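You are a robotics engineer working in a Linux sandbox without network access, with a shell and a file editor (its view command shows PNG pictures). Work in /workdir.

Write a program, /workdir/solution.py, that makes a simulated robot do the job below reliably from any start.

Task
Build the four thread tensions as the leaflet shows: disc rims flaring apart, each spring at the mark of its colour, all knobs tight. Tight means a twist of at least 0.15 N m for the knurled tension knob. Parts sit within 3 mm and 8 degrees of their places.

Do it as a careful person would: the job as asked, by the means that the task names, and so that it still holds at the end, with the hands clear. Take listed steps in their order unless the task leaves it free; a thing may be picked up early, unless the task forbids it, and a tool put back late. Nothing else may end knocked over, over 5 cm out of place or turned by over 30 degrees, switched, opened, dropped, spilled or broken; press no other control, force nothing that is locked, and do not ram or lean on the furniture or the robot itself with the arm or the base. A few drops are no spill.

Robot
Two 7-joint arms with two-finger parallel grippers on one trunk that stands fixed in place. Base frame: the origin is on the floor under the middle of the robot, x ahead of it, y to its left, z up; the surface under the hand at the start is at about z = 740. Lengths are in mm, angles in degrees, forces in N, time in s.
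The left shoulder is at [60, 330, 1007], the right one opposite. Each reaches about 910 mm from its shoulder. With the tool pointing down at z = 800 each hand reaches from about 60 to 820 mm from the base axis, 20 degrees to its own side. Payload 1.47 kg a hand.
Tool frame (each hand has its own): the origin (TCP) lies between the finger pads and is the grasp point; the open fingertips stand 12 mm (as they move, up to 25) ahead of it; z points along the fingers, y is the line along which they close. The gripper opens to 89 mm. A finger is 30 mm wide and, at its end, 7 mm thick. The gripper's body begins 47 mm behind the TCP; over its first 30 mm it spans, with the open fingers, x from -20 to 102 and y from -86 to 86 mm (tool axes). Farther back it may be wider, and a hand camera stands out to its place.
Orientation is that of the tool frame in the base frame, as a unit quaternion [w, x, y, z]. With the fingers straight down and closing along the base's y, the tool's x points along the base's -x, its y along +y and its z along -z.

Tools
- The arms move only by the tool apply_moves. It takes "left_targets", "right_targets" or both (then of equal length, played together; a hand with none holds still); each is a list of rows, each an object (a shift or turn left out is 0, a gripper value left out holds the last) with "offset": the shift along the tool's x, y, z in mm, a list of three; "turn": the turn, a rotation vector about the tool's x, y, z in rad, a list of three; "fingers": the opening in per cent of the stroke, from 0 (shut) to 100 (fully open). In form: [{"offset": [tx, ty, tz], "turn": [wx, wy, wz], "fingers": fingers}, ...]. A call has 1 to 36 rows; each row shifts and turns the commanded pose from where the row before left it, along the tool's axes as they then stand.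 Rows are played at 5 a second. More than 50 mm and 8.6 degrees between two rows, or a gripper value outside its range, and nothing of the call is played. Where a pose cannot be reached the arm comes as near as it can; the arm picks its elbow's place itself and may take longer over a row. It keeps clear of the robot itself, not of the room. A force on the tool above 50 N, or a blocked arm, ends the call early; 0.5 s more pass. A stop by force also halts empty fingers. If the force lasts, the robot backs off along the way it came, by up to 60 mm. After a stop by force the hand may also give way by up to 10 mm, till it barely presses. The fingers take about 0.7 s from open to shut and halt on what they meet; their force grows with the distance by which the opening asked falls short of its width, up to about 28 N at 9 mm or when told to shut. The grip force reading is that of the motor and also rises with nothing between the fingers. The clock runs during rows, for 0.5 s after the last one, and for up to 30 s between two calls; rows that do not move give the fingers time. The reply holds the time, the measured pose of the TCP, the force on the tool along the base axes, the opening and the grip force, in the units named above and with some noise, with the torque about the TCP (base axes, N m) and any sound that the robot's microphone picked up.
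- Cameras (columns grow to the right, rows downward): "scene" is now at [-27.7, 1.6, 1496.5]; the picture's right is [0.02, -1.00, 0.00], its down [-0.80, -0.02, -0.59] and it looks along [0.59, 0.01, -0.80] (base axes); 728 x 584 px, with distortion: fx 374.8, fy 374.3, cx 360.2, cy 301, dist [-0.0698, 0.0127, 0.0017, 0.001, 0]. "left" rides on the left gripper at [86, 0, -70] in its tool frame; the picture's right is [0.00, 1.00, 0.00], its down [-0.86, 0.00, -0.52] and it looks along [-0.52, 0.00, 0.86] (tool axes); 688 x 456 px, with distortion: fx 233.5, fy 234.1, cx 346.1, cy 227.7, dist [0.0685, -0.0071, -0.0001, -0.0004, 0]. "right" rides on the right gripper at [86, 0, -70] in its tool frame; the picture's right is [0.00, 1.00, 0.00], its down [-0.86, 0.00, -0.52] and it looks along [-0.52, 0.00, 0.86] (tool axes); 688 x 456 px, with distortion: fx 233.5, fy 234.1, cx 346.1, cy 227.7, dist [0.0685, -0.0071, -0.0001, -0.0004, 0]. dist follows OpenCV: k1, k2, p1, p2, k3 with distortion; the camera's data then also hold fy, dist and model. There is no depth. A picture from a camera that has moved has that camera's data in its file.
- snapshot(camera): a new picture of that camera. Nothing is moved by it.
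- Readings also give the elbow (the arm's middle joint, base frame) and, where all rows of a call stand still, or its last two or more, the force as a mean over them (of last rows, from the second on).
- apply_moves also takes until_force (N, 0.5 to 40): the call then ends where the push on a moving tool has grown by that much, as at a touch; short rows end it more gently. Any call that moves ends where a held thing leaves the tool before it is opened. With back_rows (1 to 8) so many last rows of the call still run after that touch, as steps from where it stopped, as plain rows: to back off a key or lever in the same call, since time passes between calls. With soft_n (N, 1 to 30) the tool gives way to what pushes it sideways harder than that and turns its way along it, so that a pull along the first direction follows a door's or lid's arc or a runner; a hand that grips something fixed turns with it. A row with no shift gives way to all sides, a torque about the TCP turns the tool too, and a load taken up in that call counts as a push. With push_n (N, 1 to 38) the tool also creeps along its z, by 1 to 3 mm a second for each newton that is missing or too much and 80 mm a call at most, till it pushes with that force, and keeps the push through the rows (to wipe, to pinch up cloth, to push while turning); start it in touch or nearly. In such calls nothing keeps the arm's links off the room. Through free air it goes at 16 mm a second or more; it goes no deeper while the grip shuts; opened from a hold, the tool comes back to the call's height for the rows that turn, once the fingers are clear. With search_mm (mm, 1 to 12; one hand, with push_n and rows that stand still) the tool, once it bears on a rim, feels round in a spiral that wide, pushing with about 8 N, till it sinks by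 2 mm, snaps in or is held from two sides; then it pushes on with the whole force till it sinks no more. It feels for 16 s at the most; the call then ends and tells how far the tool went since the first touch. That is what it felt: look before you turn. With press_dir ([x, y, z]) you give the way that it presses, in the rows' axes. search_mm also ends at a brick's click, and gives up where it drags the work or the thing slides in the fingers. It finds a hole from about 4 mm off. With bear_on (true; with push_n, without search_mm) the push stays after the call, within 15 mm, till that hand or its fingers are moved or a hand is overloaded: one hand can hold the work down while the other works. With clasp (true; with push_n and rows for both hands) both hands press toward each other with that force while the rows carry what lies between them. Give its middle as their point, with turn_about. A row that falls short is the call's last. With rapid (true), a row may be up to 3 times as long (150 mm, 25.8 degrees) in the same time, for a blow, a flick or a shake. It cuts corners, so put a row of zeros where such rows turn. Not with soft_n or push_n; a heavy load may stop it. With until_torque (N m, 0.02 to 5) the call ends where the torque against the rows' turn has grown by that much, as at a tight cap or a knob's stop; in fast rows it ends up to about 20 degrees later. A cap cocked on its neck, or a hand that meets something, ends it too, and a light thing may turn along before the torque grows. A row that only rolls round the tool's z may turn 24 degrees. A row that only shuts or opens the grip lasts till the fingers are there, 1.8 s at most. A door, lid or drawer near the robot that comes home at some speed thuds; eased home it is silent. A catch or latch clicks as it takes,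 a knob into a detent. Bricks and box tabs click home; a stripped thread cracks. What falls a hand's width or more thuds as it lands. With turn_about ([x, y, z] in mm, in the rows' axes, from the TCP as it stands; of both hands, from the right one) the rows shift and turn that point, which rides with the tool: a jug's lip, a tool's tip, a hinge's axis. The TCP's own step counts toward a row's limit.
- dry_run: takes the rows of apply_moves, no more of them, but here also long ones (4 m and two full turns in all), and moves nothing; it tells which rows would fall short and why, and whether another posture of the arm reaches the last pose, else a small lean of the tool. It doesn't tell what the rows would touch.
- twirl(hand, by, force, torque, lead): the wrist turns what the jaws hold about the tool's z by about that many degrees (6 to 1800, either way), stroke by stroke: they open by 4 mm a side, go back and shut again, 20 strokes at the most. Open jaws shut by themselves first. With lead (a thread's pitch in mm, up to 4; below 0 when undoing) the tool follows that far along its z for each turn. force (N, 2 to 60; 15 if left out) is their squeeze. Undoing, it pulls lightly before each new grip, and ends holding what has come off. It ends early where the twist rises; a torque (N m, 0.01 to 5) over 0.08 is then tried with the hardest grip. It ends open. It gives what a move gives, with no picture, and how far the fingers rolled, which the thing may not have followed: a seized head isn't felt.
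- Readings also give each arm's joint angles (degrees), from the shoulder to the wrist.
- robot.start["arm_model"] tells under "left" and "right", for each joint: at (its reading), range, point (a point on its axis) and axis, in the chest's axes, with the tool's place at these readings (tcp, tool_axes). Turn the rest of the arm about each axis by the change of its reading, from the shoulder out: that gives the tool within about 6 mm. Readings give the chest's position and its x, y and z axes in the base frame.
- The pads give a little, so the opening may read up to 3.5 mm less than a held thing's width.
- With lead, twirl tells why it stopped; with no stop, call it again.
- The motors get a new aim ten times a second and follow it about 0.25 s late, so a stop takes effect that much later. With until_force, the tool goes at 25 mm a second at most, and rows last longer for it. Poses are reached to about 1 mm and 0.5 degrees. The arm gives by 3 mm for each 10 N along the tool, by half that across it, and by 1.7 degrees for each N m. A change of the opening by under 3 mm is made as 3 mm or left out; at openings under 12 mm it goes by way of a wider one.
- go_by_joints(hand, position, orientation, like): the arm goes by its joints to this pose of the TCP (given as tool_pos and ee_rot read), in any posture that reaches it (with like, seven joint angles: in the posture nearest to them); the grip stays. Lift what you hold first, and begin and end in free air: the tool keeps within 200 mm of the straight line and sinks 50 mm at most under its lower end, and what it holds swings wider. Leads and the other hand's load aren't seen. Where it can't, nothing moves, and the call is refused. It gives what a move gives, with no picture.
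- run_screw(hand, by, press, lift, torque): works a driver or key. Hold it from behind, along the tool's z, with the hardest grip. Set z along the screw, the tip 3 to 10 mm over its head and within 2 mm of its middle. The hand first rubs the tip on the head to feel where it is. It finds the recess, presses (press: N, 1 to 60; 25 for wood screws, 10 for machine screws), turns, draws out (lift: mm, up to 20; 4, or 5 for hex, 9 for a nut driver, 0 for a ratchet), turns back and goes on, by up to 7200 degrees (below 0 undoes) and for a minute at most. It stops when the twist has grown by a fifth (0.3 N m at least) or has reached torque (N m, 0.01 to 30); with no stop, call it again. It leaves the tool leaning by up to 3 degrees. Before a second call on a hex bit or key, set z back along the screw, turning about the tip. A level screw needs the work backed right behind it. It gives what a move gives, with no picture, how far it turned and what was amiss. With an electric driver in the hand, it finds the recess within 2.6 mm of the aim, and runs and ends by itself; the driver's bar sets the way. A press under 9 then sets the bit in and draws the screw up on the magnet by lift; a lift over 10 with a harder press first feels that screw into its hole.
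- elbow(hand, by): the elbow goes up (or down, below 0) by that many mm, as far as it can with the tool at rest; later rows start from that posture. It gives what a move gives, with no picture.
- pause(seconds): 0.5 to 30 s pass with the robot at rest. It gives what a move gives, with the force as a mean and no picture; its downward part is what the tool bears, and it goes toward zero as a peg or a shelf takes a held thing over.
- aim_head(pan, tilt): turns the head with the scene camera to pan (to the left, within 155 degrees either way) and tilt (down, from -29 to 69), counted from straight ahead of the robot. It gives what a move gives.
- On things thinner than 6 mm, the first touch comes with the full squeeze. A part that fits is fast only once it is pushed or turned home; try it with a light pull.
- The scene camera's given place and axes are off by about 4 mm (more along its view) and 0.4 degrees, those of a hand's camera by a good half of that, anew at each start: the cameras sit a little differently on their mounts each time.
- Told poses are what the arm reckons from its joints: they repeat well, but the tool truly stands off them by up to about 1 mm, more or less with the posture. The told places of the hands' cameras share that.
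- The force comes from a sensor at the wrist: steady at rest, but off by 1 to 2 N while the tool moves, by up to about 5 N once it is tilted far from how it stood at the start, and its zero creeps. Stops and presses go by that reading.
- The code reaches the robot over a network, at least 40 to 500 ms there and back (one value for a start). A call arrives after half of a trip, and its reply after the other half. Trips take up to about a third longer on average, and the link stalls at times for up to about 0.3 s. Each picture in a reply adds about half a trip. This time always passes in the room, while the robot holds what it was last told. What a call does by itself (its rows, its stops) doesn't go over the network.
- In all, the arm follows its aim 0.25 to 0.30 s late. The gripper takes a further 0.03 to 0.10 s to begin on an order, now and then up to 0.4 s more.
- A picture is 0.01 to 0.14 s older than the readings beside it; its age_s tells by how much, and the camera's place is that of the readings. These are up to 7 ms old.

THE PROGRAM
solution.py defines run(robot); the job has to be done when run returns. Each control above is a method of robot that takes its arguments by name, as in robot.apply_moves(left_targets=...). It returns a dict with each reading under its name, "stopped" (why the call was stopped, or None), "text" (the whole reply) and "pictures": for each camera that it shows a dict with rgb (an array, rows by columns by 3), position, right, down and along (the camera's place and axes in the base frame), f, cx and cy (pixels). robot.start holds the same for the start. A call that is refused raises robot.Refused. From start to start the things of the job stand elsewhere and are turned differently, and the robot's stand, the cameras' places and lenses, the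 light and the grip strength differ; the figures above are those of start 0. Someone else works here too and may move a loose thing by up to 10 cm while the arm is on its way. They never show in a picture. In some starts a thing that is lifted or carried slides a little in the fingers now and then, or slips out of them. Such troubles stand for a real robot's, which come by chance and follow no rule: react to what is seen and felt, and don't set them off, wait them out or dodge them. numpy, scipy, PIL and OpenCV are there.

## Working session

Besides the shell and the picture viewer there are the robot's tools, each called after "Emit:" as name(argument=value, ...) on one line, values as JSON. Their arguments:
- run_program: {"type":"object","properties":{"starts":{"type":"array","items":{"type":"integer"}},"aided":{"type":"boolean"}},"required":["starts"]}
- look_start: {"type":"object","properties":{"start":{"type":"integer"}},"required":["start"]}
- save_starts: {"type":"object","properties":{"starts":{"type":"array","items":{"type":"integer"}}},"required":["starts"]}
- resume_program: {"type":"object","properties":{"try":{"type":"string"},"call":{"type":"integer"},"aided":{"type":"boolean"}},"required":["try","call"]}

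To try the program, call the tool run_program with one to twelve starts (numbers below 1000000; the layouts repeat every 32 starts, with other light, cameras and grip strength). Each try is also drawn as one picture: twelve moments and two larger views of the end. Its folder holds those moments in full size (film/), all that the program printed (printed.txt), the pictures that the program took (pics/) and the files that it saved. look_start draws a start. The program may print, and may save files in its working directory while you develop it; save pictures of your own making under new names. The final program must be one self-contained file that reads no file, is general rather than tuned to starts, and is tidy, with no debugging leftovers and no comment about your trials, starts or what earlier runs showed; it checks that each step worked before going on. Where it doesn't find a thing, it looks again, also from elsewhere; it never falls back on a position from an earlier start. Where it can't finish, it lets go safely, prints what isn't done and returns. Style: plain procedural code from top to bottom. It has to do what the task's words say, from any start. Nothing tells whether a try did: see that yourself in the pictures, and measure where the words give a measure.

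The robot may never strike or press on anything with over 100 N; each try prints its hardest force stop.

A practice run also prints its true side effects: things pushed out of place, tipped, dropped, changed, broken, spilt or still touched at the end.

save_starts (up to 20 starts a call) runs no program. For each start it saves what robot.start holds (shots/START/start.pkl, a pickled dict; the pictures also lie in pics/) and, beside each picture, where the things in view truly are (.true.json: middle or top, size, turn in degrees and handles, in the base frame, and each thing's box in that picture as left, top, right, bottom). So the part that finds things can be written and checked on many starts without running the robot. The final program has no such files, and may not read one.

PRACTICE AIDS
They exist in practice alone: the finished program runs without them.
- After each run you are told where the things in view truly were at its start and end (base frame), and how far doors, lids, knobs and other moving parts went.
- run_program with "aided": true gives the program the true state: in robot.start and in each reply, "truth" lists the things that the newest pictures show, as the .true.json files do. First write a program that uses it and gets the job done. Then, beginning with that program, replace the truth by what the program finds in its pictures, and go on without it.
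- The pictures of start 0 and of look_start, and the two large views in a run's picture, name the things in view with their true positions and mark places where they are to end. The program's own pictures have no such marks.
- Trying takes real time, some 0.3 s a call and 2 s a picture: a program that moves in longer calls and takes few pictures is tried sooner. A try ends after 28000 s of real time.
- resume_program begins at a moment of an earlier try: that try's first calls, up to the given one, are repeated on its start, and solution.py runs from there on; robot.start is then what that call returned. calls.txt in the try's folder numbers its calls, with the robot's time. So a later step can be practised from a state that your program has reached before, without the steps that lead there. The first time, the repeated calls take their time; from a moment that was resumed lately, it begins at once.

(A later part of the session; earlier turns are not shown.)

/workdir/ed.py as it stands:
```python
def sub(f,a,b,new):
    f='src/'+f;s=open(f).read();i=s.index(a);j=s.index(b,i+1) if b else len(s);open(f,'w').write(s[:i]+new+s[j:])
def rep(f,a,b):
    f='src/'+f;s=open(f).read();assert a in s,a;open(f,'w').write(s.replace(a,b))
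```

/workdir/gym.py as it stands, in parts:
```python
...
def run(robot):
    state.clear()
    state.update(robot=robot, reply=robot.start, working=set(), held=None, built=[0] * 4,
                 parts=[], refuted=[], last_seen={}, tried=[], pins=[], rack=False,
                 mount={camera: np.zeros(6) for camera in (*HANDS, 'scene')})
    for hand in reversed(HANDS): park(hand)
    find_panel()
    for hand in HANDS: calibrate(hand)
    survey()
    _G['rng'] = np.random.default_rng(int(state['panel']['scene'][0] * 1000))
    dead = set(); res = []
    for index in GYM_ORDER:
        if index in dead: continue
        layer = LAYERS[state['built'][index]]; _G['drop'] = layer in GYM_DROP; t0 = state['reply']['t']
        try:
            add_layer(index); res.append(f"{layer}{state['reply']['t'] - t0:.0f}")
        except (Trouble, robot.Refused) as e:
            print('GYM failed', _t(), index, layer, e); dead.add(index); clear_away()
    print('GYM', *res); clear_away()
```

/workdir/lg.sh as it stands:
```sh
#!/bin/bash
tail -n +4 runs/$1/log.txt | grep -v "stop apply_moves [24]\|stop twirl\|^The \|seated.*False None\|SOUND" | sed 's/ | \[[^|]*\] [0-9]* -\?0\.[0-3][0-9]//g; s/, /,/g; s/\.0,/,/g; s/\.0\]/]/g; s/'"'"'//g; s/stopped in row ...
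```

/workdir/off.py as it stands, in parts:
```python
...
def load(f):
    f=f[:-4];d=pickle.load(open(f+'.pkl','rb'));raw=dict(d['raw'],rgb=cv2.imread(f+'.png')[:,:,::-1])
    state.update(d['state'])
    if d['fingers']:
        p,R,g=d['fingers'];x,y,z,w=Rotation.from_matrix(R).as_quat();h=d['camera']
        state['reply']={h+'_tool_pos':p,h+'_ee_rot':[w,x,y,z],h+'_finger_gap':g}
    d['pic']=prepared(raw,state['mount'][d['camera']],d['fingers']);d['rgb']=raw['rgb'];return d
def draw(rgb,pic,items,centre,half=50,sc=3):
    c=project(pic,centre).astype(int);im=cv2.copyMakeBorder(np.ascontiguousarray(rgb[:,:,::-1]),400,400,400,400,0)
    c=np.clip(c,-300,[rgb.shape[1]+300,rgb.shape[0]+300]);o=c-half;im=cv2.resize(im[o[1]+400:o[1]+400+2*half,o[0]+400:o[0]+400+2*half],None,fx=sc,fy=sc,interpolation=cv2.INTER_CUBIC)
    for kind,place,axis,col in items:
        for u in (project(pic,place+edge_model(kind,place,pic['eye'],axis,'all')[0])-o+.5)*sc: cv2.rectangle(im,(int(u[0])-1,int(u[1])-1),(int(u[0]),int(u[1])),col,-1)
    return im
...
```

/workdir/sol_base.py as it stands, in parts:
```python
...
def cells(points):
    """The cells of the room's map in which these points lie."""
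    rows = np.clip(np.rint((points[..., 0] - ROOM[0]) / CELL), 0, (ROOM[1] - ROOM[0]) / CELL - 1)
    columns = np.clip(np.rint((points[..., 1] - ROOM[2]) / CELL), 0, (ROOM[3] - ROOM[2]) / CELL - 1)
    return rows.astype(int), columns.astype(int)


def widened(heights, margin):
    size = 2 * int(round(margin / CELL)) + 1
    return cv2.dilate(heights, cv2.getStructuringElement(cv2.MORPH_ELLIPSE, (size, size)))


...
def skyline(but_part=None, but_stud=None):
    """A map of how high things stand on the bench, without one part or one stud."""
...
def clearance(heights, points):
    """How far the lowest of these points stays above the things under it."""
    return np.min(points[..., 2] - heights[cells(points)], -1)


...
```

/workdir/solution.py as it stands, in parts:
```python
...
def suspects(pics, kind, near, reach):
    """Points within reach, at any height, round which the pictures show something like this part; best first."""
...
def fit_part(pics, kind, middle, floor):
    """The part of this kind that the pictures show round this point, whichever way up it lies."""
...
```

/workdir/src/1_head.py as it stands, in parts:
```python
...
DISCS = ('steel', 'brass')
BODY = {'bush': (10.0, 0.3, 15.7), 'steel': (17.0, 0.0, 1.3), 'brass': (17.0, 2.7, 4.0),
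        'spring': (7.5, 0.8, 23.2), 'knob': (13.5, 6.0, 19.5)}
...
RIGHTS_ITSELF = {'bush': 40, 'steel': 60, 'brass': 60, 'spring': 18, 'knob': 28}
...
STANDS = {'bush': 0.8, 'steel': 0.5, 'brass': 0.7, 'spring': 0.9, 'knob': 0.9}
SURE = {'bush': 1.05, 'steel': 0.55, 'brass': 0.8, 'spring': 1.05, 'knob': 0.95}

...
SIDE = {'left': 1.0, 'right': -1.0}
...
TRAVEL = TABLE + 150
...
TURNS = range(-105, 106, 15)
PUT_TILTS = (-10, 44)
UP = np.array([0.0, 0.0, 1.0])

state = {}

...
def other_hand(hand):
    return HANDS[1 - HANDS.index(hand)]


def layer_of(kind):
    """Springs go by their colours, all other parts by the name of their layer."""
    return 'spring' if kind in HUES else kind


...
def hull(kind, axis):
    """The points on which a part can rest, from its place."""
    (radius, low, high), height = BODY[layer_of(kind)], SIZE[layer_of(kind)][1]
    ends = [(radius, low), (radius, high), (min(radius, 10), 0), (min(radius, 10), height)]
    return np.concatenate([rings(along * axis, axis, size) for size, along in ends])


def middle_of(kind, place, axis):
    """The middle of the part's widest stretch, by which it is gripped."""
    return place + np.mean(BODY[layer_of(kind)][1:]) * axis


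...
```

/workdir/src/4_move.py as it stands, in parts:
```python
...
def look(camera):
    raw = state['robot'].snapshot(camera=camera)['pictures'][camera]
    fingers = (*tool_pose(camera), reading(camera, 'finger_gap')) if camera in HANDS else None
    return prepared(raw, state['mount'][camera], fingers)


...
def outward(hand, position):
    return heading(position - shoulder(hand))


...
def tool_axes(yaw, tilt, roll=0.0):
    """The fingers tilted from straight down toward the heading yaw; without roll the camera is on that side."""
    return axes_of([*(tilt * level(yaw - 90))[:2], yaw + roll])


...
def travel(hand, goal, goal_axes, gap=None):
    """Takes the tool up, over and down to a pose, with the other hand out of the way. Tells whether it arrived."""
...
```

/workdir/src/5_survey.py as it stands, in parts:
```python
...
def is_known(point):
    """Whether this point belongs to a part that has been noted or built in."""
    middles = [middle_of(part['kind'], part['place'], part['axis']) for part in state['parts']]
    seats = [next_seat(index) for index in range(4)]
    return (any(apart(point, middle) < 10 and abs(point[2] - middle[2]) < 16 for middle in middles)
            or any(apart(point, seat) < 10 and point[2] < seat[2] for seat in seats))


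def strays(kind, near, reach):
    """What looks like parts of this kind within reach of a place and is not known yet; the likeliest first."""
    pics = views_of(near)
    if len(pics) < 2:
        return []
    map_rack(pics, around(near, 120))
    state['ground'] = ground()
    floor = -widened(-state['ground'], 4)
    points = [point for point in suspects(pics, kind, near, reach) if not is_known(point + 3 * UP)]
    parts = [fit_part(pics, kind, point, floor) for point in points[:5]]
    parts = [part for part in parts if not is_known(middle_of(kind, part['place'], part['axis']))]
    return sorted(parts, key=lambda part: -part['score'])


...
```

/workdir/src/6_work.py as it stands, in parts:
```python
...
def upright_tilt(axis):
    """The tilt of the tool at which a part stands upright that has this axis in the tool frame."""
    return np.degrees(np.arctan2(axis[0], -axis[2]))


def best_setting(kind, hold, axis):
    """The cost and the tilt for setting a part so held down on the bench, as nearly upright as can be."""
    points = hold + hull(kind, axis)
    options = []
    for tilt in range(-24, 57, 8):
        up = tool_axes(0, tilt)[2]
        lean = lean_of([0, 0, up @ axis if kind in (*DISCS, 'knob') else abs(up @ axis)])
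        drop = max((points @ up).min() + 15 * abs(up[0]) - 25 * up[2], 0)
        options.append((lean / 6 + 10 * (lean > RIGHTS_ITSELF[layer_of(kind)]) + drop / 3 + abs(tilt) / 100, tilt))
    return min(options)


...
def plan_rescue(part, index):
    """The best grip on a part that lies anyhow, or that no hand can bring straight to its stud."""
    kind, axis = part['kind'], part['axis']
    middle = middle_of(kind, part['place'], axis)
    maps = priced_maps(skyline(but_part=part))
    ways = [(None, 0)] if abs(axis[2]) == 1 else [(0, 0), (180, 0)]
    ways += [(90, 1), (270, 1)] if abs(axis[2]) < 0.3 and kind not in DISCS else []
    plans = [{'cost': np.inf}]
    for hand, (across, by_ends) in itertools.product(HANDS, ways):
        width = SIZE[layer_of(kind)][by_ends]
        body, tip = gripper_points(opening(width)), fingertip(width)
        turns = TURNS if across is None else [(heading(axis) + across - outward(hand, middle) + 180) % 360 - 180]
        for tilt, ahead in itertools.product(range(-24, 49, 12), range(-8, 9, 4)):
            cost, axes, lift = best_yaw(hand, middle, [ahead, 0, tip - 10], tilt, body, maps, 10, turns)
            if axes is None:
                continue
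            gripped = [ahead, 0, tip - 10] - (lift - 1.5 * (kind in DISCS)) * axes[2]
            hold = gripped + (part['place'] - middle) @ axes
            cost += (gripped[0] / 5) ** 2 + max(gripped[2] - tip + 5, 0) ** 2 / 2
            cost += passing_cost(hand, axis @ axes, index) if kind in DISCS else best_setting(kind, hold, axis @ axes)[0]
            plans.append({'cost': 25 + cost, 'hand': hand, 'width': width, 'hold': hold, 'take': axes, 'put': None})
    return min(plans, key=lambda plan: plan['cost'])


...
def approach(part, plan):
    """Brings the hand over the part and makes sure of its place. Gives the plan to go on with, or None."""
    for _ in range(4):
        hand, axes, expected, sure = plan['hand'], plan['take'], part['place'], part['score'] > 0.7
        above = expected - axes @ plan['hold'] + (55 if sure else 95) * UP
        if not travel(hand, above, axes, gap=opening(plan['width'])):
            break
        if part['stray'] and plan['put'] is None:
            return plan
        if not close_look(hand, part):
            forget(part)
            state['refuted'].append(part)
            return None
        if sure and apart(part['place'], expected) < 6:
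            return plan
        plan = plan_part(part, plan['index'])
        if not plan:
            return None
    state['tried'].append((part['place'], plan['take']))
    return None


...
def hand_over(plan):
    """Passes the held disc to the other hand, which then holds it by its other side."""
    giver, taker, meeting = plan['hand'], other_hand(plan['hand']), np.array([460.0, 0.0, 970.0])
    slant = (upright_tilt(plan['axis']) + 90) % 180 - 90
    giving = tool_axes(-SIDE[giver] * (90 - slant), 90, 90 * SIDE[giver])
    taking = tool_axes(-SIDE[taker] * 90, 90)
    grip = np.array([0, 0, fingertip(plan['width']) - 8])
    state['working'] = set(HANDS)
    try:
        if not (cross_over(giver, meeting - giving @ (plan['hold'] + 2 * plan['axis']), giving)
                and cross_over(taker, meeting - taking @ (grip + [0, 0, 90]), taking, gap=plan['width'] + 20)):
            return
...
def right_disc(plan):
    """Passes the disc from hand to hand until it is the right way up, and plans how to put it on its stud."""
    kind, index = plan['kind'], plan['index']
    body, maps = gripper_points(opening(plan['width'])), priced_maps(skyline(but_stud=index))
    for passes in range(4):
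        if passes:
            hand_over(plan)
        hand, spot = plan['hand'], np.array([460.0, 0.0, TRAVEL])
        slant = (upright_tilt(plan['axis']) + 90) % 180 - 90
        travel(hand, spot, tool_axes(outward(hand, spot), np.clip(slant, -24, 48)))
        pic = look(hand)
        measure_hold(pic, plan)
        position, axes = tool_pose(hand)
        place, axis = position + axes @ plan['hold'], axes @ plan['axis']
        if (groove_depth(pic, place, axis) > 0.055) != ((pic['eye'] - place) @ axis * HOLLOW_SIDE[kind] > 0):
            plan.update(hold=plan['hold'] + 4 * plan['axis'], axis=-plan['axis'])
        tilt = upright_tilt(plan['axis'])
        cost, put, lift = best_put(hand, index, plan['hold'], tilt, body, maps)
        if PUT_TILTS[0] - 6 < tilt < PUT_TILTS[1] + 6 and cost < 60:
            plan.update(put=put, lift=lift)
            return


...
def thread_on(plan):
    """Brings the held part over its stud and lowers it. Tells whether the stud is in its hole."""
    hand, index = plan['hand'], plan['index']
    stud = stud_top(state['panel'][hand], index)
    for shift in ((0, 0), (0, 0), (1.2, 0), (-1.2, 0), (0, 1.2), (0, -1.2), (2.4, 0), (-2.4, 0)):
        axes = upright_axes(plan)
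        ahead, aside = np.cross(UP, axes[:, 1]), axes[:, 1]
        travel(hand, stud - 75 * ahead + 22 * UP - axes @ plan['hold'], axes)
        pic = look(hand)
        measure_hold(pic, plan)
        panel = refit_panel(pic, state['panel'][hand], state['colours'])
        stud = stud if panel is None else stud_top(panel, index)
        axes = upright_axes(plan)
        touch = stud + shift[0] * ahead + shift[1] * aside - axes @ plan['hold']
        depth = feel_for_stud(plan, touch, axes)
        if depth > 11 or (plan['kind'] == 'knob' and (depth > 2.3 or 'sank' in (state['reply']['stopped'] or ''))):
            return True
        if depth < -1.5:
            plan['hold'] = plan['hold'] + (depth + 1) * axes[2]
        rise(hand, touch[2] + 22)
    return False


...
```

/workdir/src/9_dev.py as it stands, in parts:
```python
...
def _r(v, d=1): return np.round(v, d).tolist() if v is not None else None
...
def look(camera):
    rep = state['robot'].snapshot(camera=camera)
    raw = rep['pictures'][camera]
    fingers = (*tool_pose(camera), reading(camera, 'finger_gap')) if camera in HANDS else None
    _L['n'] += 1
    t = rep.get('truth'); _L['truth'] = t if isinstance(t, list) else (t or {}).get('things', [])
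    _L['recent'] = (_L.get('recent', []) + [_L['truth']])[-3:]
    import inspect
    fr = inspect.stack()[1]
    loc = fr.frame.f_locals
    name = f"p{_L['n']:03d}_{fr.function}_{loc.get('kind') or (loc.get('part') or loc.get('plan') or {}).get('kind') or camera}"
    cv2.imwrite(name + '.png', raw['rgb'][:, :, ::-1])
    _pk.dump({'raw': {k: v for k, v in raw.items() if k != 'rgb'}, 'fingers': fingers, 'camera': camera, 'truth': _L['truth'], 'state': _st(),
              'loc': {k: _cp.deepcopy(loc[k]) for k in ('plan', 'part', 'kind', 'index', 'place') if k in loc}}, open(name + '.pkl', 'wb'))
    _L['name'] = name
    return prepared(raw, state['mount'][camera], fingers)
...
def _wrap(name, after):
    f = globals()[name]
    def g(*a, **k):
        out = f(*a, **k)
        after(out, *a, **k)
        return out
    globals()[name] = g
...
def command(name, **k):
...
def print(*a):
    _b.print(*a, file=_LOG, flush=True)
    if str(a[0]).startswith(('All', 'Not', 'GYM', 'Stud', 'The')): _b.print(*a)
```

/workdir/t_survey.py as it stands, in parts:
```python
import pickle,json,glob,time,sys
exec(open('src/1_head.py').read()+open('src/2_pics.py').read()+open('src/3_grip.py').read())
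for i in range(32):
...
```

```bash
cd /workdir && ./lg.sh 018_start28 150 | grep -v "close p\|seated p\|thread True"
```

```text
[90] == choose bush 0 ([626.5,204.5,740],lean,0,left,tilt,24,cost,1.4,w,20,yaws,[-12,-37],)
  take 19.5 [-8.6,-0.4,30.6] [-8,13,20,124,-11,20,8]
  DROP [593.4,185.4,877.4]
  [133] strays p022 [591,182,877] 160 [608,200,750] 90 1.45 T[0.7,-0.4,-0.5] 90
  [161] strays p025 [601,195,750] 30 [608,200,749] 90 1.40 T[0.6,-0.4,-0.5] 90
[161] == choose bush 0 ([614.1,204.2,750],lean,90,left,tilt,-24,cost,31.9,w,20,yaws,[35],RESCUE)
  take 20.1 [9.6,0.1,18] [-2,38,13,76,8,84,42]
  set_down [420.7,-20.5,766] tilt 56 lean 170.2
  [238] strays p028 [421,-21,860] 160 [420,-29,748] 1 1.59 T[-0.7,0.2,-0.2] 180
  [265] strays p031 [420,-29,740] 30 [420,-29,748] 0 1.59 T[-0.7,0.3,-0.4] 180
[265] == choose bush 0 ([420.3,-28.7,740],lean,0,left,tilt,24,cost,1.4,w,20,yaws,[-45,-37],)
  take 20.1 [-8.3,0.2,29.9] [41,1,4,140,1,16,-1]
  hold p033_thread_on_bush [-8,-0.9,30] lean 0.6 (err,[-0.4,0.3,0.4],tilt,179) False
  hold p034_thread_on_bush [-8,-1.1,30] lean 0.5 (err,[0.4,0.7,-0.3],tilt,179) False
[339] == choose steel 0 ([669,5.5,776],lean,0,left,tilt,24,cost,2.1,w,34,yaws,[-28,-22],)
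  take 33.2 [-0.2,-0.4,14.9] [28,30,1,97,-1,28,0]
  DROP [657.6,0.7,885.7]
  [382] strays p039 [622,38,885] 160 [579,-104,748] 22 0.35 T[-0.7,-0.4,2.1] 157
  [419] strays p042 [579,-104,746] 30 [579,-103,746] 156 0.68 T[-0.7,1.1,-0.1] 157
[419] == choose steel 0 ([579.2,-103.7,748.2],lean,156,right,tilt,0,cost,37.7,w,34,yaws,[84],RESCUE)
  take 33.2 [4.1,-0.2,20.8] [19,22,4,101,-2,57,-60]
  hold p043_right_disc_steel [2.5,-0.7,21.5] lean 179.3 (err,[0,0.8,-0.2],tilt,178) 0.0989999994635582
  hand_over left [0.7,0,19.2] [-0,-0,-1] 33.2
  hold p044_right_disc_steel [-1.8,-1,19.2] lean 0.0 (err,[-0,1.1,-0.9],tilt,3) 0.0020000000949949026
  hold p045_thread_on_steel [-1.8,-0.6,19.2] lean 0.2 (err,[-0.7,0.8,-0.8],tilt,3) 0.0010000000474974513
  hold p046_thread_on_steel [-1.6,-0.4,19.2] lean 0.2 (err,[-0.8,0.4,-0.3],tilt,3) 0.0010000000474974513
  hold p047_thread_on_steel [-2,-0.4,19.2] lean 0.1 (err,[-1.4,-0,-0.2],tilt,3) 0.0
  hold p048_thread_on_steel [-1.7,-0.6,19.2] lean 0.1 (err,[-0.7,0.8,-0.5],tilt,3) 0.0
[562] == choose brass 0 ([736,-55,776],lean,0,left,tilt,34,cost,3.3,w,34,yaws,[-30,-7],)
  take 33.2 [-1.2,0.1,15] [20,45,12,80,-18,23,11]
  DROP [540,119.6,889.9]
  [605] strays p054 [523,134,890] 160 [596,103,745] 17 1.28 T[0.7,-1,-0.1] 17
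  [626] strays p057 [595,103,743] 30 [596,103,745] 19 1.40 T[0.8,-0.8,-0] 17
[626] == choose brass 0 ([595.2,103.2,743.3],lean,19,left,tilt,-12,cost,31.1,w,34,yaws,[2],RESCUE)
  take 33.5 [0.9,-0,24.8] [21,36,0,78,4,77,22]
  hold p058_right_disc_brass [0.2,-0.8,24.7] lean 0.3 (err,[0,1,-0.1],tilt,2) 0.13500000536441803
  hold p059_thread_on_brass [0.7,-0.7,24.7] lean 4.1 (err,[-0.1,0.5,0.8],tilt,2) 0.0860000029206276
  hold p060_thread_on_brass [0.7,-0.5,24.7] lean 0.2 (err,[-0.3,0.2,-0.5],tilt,2) 0.1120000034570694
  hold p061_thread_on_brass [0.7,-0.3,24.7] lean 0.1 (err,[-0.3,0,-0.1],tilt,2) 0.1120000034570694
  hold p062_thread_on_brass [0.6,-0.4,24.7] lean 0.8 (err,[-0.3,-0.2,0],tilt,2) 0.1120000034570694
[729] == choose yellow 0 ([642,405,740],lean,0,left,tilt,24,cost,0.1,w,15,yaws,[7,-7],)
[740] == choose yellow 0 ([581.5,405.5,740],lean,0,left,tilt,24,cost,0.1,w,15,yaws,[8,-7],)
[748] == choose yellow 0 ([728,263.5,740],lean,0,left,tilt,24,cost,0.1,w,15,yaws,[-6,-7],)
  take 14.9 [-8.6,0.4,31.5] [-9,28,16,102,-15,27,10]
  DROP [642.3,204.7,914.4]
  [791] strays p070 [570,154,914] 160 [597,136,751] 70 1.26 T[1,-0.1,-0.1] 107
  [818] strays p073 [608,137,747] 30 [597,136,750] 90 1.24 T[1.2,0.4,-1.1] 107
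[818] == choose yellow 0 ([609.1,137.1,749.9],lean,90,left,tilt,-12,cost,43.8,w,15,yaws,[4],RESCUE)
  take 14.9 [8.5,0,18.5] [17,34,1,81,4,76,20]
    SWING refused left [417,-45,915] [-55,-12,-77] 296.0 [17,33,1,79,4,80,20]
  set_down [416.7,-44.6,768.2] tilt 56 lean 158.1
  [892] strays p076 [417,-44,860] 160 [421,-65,748] 90 1.52 T[-0.9,0,-0.4] 90
  [918] strays p079 [419,-53,748] 30 [421,-65,748] 90 1.54 T[-0.7,0.1,-0.3] 90
[918] == choose yellow 0 ([423.8,-76.6,747.5],lean,90,left,tilt,-24,cost,33.4,w,15,yaws,[-78],RESCUE)
  take 14.9 [18.1,0.5,16.5] [62,36,-14,79,-3,87,-28]
  set_down [421,-18.1,765.9] tilt 56 lean 170.3
  [998] strays p082 [421,-18,860] 160 [416,-21,748] 90 1.53 T[-0.9,0.1,0.9] 90
  [1023] strays p085 [418,-9,748] 30 [416,-21,747] 90 1.51 T[-0.8,-0.1,0.2] 90
[1023] == choose yellow 0 ([418,-9.2,747.5],lean,90,right,tilt,-24,cost,33.8,w,15,yaws,[81],RESCUE)
  take 14.9 [17.4,0,16.3] [57,21,-11,102,-10,77,-32]
  set_down [407.7,103.8,766] tilt 56 lean 169.7
  [1098] strays p088 [407,103,860] 160 [423,125,752] 0 1.46 T[0.4,-0.5,0.4] 0 | [512,128,770] 0 0.58 | [550,138,766] 90 0.58
  [1125] strays p091 [423,125,740] 30 [423,125,752] 0 1.44 T[0.4,-0.4,0.4] 0
[1125] == choose yellow 0 ([423.4,124.6,740],lean,0,right,tilt,24,cost,0.3,w,15,yaws,[51,29],)
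  take 14.9 [-8.7,-0.1,31.5] [67,13,-15,124,8,19,-5]
  hold p093_thread_on_yellow [-9.1,-1,31.3] lean 0.4 (err,[-0.3,0.6,-0.6],tilt,0) False
[1179] == choose knob 0 ([418.5,-209,740],lean,0,left,tilt,0,cost,0.1,w,27.4,yaws,[-56,-7],)
  take 27.6 [-0.4,-0.6,31.2] [54,40,3,73,-2,67,1]
  DROP [426,-203.8,860.4]
  [1242] strays p099 [436,-176,860] 160 [381,-236,750] 180 1.55
  [1285] strays p102 [381,-236,760] 30 [381,-235,750] 180 1.56 | [370,-202,829] 34 -0.71
[1285] == choose knob 0 ([381.3,-235.4,760],lean,180,left,tilt,0,cost,57.6,w,27.4,yaws,[270],RESCUE)
  take 27.6 [-0.7,-1,4.8] [58,40,4,73,-3,67,-29]
    SWING refused left [406,-57,915] [-17,-53,-17] 298.0 [58,39,4,70,-3,71,-29]
  set_down [406.1,-57.4,766.1] tilt 56 lean 124.0
  [1375] strays p105 [406,-57,860] 160 [440,-66,750] 180 1.55
  [1418] strays p108 [440,-66,760] 30 [439,-66,750] 180 1.55 | [443,-94,821] 88 -0.85
[1418] == choose knob 0 ([439.4,-66.4,760],lean,180,left,tilt,-12,cost,55.3,w,27.4,yaws,[-46],RESCUE)
  take 27.3 [-1.4,0.3,8.6] [45,29,1,88,-1,75,0]
  set_down [421.1,-21.3,766] tilt 56 lean 112.1
  [1505] strays p111 [421,-21,860] 160 [415,-31,753] 90 1.06
  [1548] strays p114 [415,-21,753] 30 [415,-31,753] 90 1.07 | [389,-8,828] 47 -0.48 | [442,-4,750] 0 -0.71
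[1548] == choose knob 0 ([415.2,-20.9,753.5],lean,90,left,tilt,-24,cost,29,w,27.4,yaws,[269],RESCUE)
  take 27.3 [-14.3,-0.3,24] [63,28,-12,93,-10,79,-37]
    SWING refused left [406,-56,915] [-17,-53,-17] 297.0 [63,26,-12,90,-10,82,-38]
  set_down [406.1,-55.8,765.8] tilt 56 lean 10.1
  [1642] strays p117 [406,-56,860] 160 [417,-59,750] 0 1.46
  [1685] strays p120 [417,-59,740] 30 [417,-59,750] 0 1.44 | [424,-93,827] 42 -0.88
[1685] == choose knob 0 ([416.8,-59.3,740],lean,0,left,tilt,0,cost,0.1,w,27.4,yaws,[-47,-7],)
  take 27.6 [-0.1,-0.1,30.4] [44,16,4,110,-1,54,1]
  hold p122_thread_on_knob [0.1,-0.6,30.4] lean 0.3 None False
    stop apply_moves None stopped in row 3 (left hand): it sank and bears again,or is [540.5,138,843.7] [0.2,0.1,0.4]
GYM bush249 steel224 brass166 spring450 knob734
```

```bash
cd /workdir && grep -c blocked runs/01[358]*/log.txt | grep -v ":0"; grep -n blocked runs/018_start27/calls.txt | cut -c1-300; n=$(grep -n blocked runs/018_start27/calls.txt | head -1 | cut -d: -f1); sed -n "$((n-6)),$((n+8))p" runs/018_start27/calls.txt | cut -c1-220; grep -A1 -B1 blocked runs/018_start27/log.txt; python3 - <<'E'
import pickle
d=pickle.load(open('/workdir/shots/0/start.pkl','rb'))
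print([j['range'] for j in d['arm_model']['left']['joints']] if 'joints' in d['arm_model']['left'] else d['arm_model']['left'])
E
```

```text
runs/018_start27/log.txt:1
  hold p064_right_disc_brass [-9.1, -0.2, 19.1] lean 179.0 ('err', [-6.5, -6.3, -0.3], 'tilt', 178) 0.020999999716877937
    stop apply_moves None stopped in row 3 (left hand): the arm was blocked; the comma [466.2, 3.0, 927.1] [-18.8, -29.3, 3.7]
    SWING refused left [456.0, 23.0, 970.0] [-74.0, -52.0, 35.0] 244.0 [43.0, -2.0, -3.0, 144.0, 13.0, 2.0, -12.0]
{'at': [-82.44, -28.9, 58.68, 109.7, 24.32, 86.55, 151.12], 'range': [[-175.0, 175.0], [-116.0, 118.0], [-175.0, 175.0], [-3.0, 181.0], [-175.0, 175.0], [-95.0, 178.0], [-175.0, 175.0]], 'point': [[60.0, 330.0, 0.0], [60.0, 330.0, 0.0], [41.4, 189.6, 256.5], [89.0, 207.4, 269.7], [407.7, 345.8, 320.0], [407.7, 345.8, 320.0], [474.4, 382.6, 223.2]], 'axis': [[0.0, 0.0, -1.0], [-0.9913, 0.1316, 0.0], [0.0636, 0.4791, -0.8755], [-0.4169, 0.8098, 0.4129], [-0.8751, -0.4804, 0.0587], [-0.4811, 0.8767, 0.0019], [-0.0004, -0.0024, 1.0]], 'slides': [False, False, False, False, False, False, False], 'tcp': [474.5, 383.0, 73.4], 'tool_axes': [[-1.0, 0.0021, -0.0004], [0.0021, 1.0, 0.0024], [0.0004, 0.0024, -1.0]]}sed: invalid option -- '6'
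Usage: sed [OPTION]... {script-only-if-no-other-script} [input-file]...

  -n, --quiet, --silent
                 suppress automatic printing of pattern space
      --debug
                 annotate program execution
  -e script, --expression=script
                 add the script to the commands to be executed
  -f script-file, --file=script-file
                 add the contents of script-file to the commands to be executed
  --follow-symlinks
                 follow symlinks when processing in place
  -i[SUFFIX], --in-place[=SUFFIX]
                 edit files in place (makes backup if SUFFIX supplied)
  -l N, --line-length=N
                 specify the desired line-wrap length for the 'l' command
  --posix
                 disable all GNU extensions.
  -E, -r, --regexp-extended
                 use extended regular expressions in the script
                 (for portability use POSIX -E).
  -s, --separate
                 consider files as separate rather than as a single,
                 continuous long stream.
      --sandbox
                 operate in sandbox mode (disable e/r/w commands).
  -u, --unbuffered
                 load minimal amounts of data from the input files and flush
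                 the output buffers more often
  -z, --null-data
                 separate lines by NUL characters
      --help     display this help and exit
      --version  output version information and exit

If no -e, --expression, -f, or --file option is given, then the first
non-option argument is taken as the sed script to interpret.  All
remaining arguments are names of input files; if no input files are
specified, then the standard input is read.

GNU sed home page: <https://www.gnu.org/software/sed/>.
General help using GNU software: <https://www.gnu.org/gethelp/>.
```

```bash
cd /workdir && head -3 runs/018_start27/calls.txt | cut -c1-200; awk '{t=$0; if (match(t,/[0-9.]+ s/)) {v=substr(t,RSTART,RLENGTH-2)+0; if (v>850 && v<905) print substr(t,1,150)}}' runs/018_start27/calls.txt | head -30; python3 - <<'E'
exec(open('/workdir/off.py').read())
d=load('/workdir/runs/018_start27/p064_right_disc_brass.png');print(d['fingers'],d['raw'].get('age_s'),d['raw']['position'])
print([t for t in d['truth'] if 'brass' in t['name'] and t['centre'][2]>800])
p,R,g=d['fingers'];pl=d['loc']['plan']
cv2.imwrite('/workdir/v/a.png',np.hstack([draw(d['rgb'],d['pic'],[('brass',p+R@pl['hold'],R@pl['axis'],(255,0,255))],p+R@pl['hold'],half=76),d['rgb'][:,:,::-1]]))
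E
```

```text
1 1.5 s apply_moves
2 5.0 s go_by_joints
3 6.7 s apply_moves
357 850.6 s apply_moves
358 852.9 s apply_moves
359 855.5 s apply_moves
360 857.8 s apply_moves
361 859.9 s apply_moves
362 862.2 s apply_moves
363 864.7 s apply_moves
364 866.4 s apply_moves
365 868.6 s go_by_joints
366 870.3 s apply_moves
367 872.2 s apply_moves
368 872.8 s snapshot
369 875.5 s apply_moves
370 880.6 s apply_moves
371 882.5 s apply_moves
372 884.3 s apply_moves
373 888.3 s go_by_joints
374 890.3 s apply_moves
375 894.2 s apply_moves
376 897.3 s apply_moves
377 899.7 s apply_moves
378 901.2 s apply_moves
379 904.2 s apply_moves
(array([459.8,   1. , 889.5]), array([[ 0.63892632, -0.63038427,  0.44089548],
       [-0.50928788, -0.77617503, -0.37172325],
       [ 0.57654055,  0.01296104, -0.81696573]]), 33.3) 0.107 [489.8  -9.7 996.1]
[{'name': 'brass tension disc', 'centre': [469.0, 5.0, 867.0], 'size': [34.0, 34.0, 4.0], 'yaw': -28.0, 'tilt': 178, 'foot_top_z': [864.0, 869.0]}]
```

View /workdir/v/a.png

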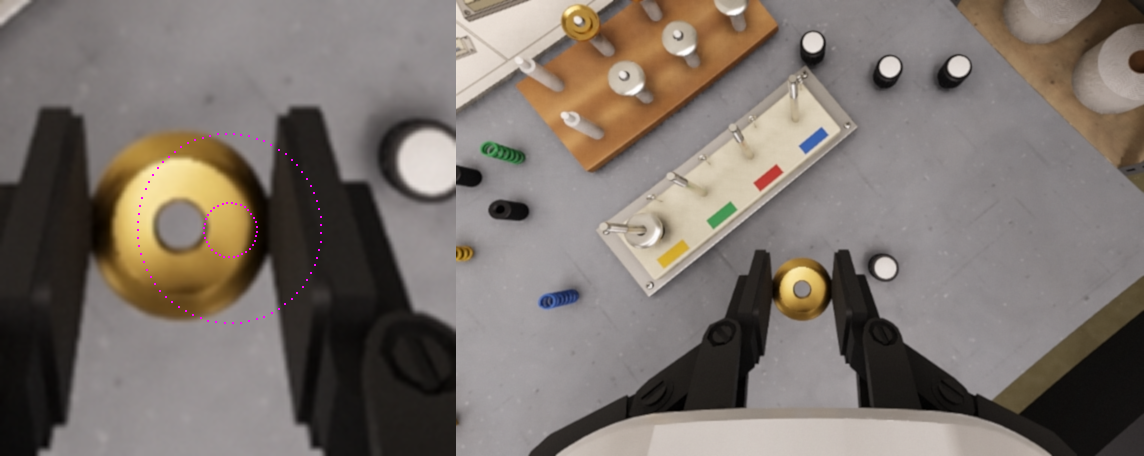

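```bash
cd /workdir && python3 - <<'E'
import re,glob,numpy as np
J=[]
for f in glob.glob('runs/01[358]_*/log.txt'):
    for l in open(f):
        if l.startswith('  take'):
            m=re.findall(r'\[([^\[\]]*)\]',l)
            if m and len(m[-1].split(','))==7: J.append([float(x) for x in m[-1].split(',')]+[f[5:-8]])
A=np.array([j[:7] for j in J]);print(len(A),np.histogram(A[:,5],[-90,-20,-10,-5,0,5,10,15,20,30,180])[0])
for j in J:
    if abs(j[5])<8: print(j)
E
grep -h "  off " runs/01[358]_*/log.txt | cut -c1-200 | head -20; grep -h -c "  off " runs/01[358]_*/log.txt | tr '\n' ' '
```

```text
491 [  1   0   0   0   2   5  14  81 158 230]
[56.0, 18.0, 1.0, 123.0, -2.0, 5.0, 1.0, '013_start7']
[107.0, 28.0, -75.0, 131.0, -71.0, 1.0, 110.0, '018_start27']
[-1.0, 20.0, 6.0, 120.0, -8.0, 6.0, 6.0, '013_start2']
[5.0, 21.0, 5.0, 118.0, -10.0, 7.0, 9.0, '013_start2']
[71.0, 7.0, -30.0, 140.0, 26.0, 1.0, -20.0, '013_start13']
    off left [542.7, -138.6, 870.0] [-31.7, 31.3, 0.9] [-6.6, -6.6, -0.2] stretch 629.0 [175.0, -68.0, -97.0, 85.0, -70.0, 82.0, 33.0] ['left hand out of reach, approached as far as the arm can: row 2
    off left [542.7, -138.6, 858.0] [-30.1, 30.9, 12.0] [-6.2, -6.5, 0.1] stretch 626.0 [176.0, -76.0, -89.0, 83.0, -78.0, 89.0, 35.0] ['left hand out of reach, approached as far as the arm can: row 1
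    off left [542.7, -138.6, 852.0] [-27.2, 32.2, 16.0] [-6.2, -6.1, 0.1] stretch 626.0 [176.0, -75.0, -90.0, 83.0, -77.0, 88.0, 34.0] []
    off left [510.2, -108.2, 860.0] [3.6, 3.2, -0.5] [-0.3, -0.0, 0.6] stretch 545.0 [175.0, -75.0, -92.0, 84.0, -76.0, 86.0, 35.0] []
    off left [535.9, -195.1, 871.8] [-36.1, 23.9, 0.0] [-0.3, -0.1, -0.3] stretch 546.0 [175.0, -78.0, -89.0, 96.0, -99.0, 77.0, 60.0] ['left hand out of reach, approached as far as the arm can: row 2
    off left [535.9, -195.1, 859.8] [-36.2, 23.8, 12.0] [-0.3, -0.1, -0.3] stretch 544.0 [175.0, -78.0, -89.0, 96.0, -99.0, 77.0, 60.0] ['left hand out of reach, approached as far as the arm can: row 
    off left [535.9, -195.1, 853.8] [-14.0, 27.0, 14.5] [-1.2, -0.1, 1.8] stretch 544.0 [175.0, -81.0, -88.0, 93.0, -101.0, 77.0, 60.0] []
    off left [523.2, -168.3, 890.0] [0.9, 1.0, -6.7] [0.0, 0.0, 0.0] stretch 517.0 [175.0, -79.0, -88.0, 92.0, -99.0, 78.0, 59.0] ['left hand out of reach, approached as far as the arm can: row 2 (row
    off left [462.2, -173.6, 890.0] [31.6, 19.0, 0.4] [0.4, 0.1, -2.8] stretch 499.0 [176.0, -73.0, -90.0, 96.0, -96.0, 82.0, 73.0] ['left hand out of reach, approached as far as the arm can: row 5 (r
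    off left [462.2, -173.6, 890.0] [30.5, 19.1, 0.0] [-0.0, 0.2, -2.9] stretch 499.0 [175.0, -73.0, -89.0, 97.0, -96.0, 81.0, 73.0] ['left hand out of reach, approached as far as the arm can: row 1 (
    off left [430.0, 100.0, 1000.0] [63.9, -253.7, -79.3] [-0.0, 0.0, 0.1] stretch 328.0 [175.0, -66.0, -92.0, 95.0, -88.0, 78.0, 72.0] ['left hand out of reach, approached as far as the arm can: row 
    off left [460.5, -158.6, 890.0] [78.9, 32.5, -0.2] [0.1, 2.7, -19.1] stretch 521.0 [176.0, -75.0, -89.0, 96.0, -106.0, 89.0, 88.0] ['left hand out of reach, approached as far as the arm can: row 6
    off left [460.5, -158.6, 890.0] [78.4, 32.6, 0.1] [-0.5, 2.6, -18.7] stretch 521.0 [175.0, -76.0, -88.0, 96.0, -108.0, 90.0, 89.0] ['left hand out of reach, approached as far as the arm can: row 1
    off left [430.0, 100.0, 1000.0] [110.8, -224.6, -79.1] [0.0, 0.0, 0.0] stretch 312.0 [175.0, -68.0, -91.0, 94.0, -99.0, 85.0, 88.0] ['left hand out of reach, approached as far as the arm can: row 
    off left [474.3, -99.3, 890.0] [10.2, 5.0, 2.2] [-0.1, -0.3, 1.0] stretch 537.0 [49.0, 29.0, -5.0, 91.0, 3.0, 60.0, 15.0] []
    off left [456.4, 22.8, 970.2] [29.7, 43.4, -9.4] [1.0, 0.4, 7.3] stretch 244.0 [48.0, -4.0, -27.0, 155.0, 150.0, 63.0, -78.0] ['stops so far: 1']
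0 0 0 0 0 0 0 0 11 0 0 3 1 0 0 0 0 0 0 0 0 0 0 0 0 1 0 
```

```bash
cd /workdir && python3 - <<'E'
exec(open('/workdir/ed.py').read())
rep('1_head.py',"'spring': 1.05, 'knob': 0.95}","'spring': 1.05, 'knob': 0.85}")
rep('1_head.py',"PUT_TILTS = (-10, 44)\n","""PUT_TILTS = (-10, 44)
STUD_SHIFTS = ((0, 0), (0, 0), (1.2, 0), (-1.2, 0), (0, 1.2), (0, -1.2), (2.4, 0), (-2.4, 0),
               (1.5, 1.5), (1.5, -1.5), (-1.5, 1.5), (-1.5, -1.5), (3.6, 0), (-3.6, 0))
""")
rep('6_work.py',"for shift in ((0, 0), (0, 0), (1.2, 0), (-1.2, 0), (0, 1.2), (0, -1.2), (2.4, 0), (-2.4, 0)):","for shift in STUD_SHIFTS:")
rep('6_work.py',"if part['stray'] and plan['put'] is None:","if part['stray']:")
rep('6_work.py',"for tilt in range(-24, 57, 8):","for tilt in range(-24, 65, 8):")
rep('6_work.py',"options.append((lean / 6 + 10 * (lean > RIGHTS_ITSELF[layer_of(kind)]) + drop / 3 + abs(tilt) / 100, tilt))",
"cost = lean / 6 + 10 * (lean > RIGHTS_ITSELF[layer_of(kind)]) + 10 * (lean > 113) + drop / 2 + abs(tilt) / 100\n        options.append((cost, tilt))")
sub('6_work.py',"            gripped = [ahead, 0, tip - 10]","            cost += passing_cost","""            hold = [ahead, 0, tip - 10] + (part['place'] - middle - (lift - 1.5 * (kind in DISCS)) * UP) @ axes
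            line = hold + np.linspace(*BODY[layer_of(kind)][1:], 11)[:, None] * (axis @ axes)
            within_pad = np.percentile(np.minimum(tip - 1 - line[:, 2], 15 - np.abs(line[:, 0])), 70)
            cost += (line[5, 0] / 6) ** 2 + max(4 - within_pad, 0) ** 2 / 2
""")
rep('6_work.py',"""    giver, taker, meeting = plan['hand'], other_hand(plan['hand']), np.array([460.0, 0.0, 970.0])
""","""    giver, taker = plan['hand'], other_hand(plan['hand'])
    meeting = np.array([530.0, 30.0 * SIDE[taker], 980.0])
""")
rep('6_work.py',"""        hand, spot = plan['hand'], np.array([460.0, 0.0, TRAVEL])
        slant = (upright_tilt(plan['axis']) + 90) % 180 - 90
        travel(hand, spot, tool_axes(outward(hand, spot), np.clip(slant, -24, 48)))
""","""        hand, slant = plan['hand'], (upright_tilt(plan['axis']) + 90) % 180 - 90
        travel(hand, np.array([500.0, 0.0, TRAVEL]), tool_axes(0, np.clip(slant, -24, 48)))
""")
rep('4_move.py',"""    raw = state['robot'].snapshot(camera=camera)['pictures'][camera]
""","""    raw = command('snapshot', camera=camera)['pictures'][camera]
""")
rep('9_dev.py',"rep = state['robot'].snapshot(camera=camera)","rep = command('snapshot', camera=camera)")
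sub('5_survey.py',"    floor = -widened(-state['ground'], 4)","    return sorted(parts","""    floor, support = -widened(-state['ground'], 4), widened(np.maximum(skyline(), state['clutter']), 8)
    points = [point for point in suspects(pics, kind, near, reach)
              if point[2] < support[cells(point)] + 35 and not is_known(point + 3 * UP)]
    parts = [fit_part(pics, kind, point, floor) for point in points[:5]]
    parts = [part for part in parts if clearance(support, part['place'] + hull(kind, part['axis'])) < 12
             and not is_known(middle_of(kind, part['place'], part['axis']))]
""")
open('src/9_dev.py','a').write("""_wrap('feel_for_stud', lambda o, plan, touch, axes: o < 11 and print('  feel', plan['kind'], _r(o)))
""")
E
grep -n "snapshot" lib0.py lib1.py sol_base.py | head -3; python3 - <<'E'
import pickle,glob
f=sorted(glob.glob('/workdir/runs/004*/*.pkl'))[:1]
for x in f:
    d=pickle.load(open(x,'rb'));print(x,d.keys() if isinstance(d,dict) else type(d))
E
./mk.sh; (cat gym.py; echo "GYM_ORDER=[0]*5+[1,2,3]*3; GYM_DROP=LAYERS") >> solution.py; python3 -c "import solution"; sed -i "s/for index in GYM_ORDER:/print('SNAP', [k for k in robot.snapshot(camera='left')][:8])\n    for index in GYM_ORDER:/" solution.py
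```

```text
lib0.py:32:    r=S['robot'].snapshot(camera=cam)
lib1.py:38:    r=S['robot'].snapshot(camera=cam)
sol_base.py:525:    raw = state['robot'].snapshot(camera=camera)['pictures'][camera]
/workdir/runs/004_start0/a1.pkl dict_keys(['pic', 'r', 'last'])
```

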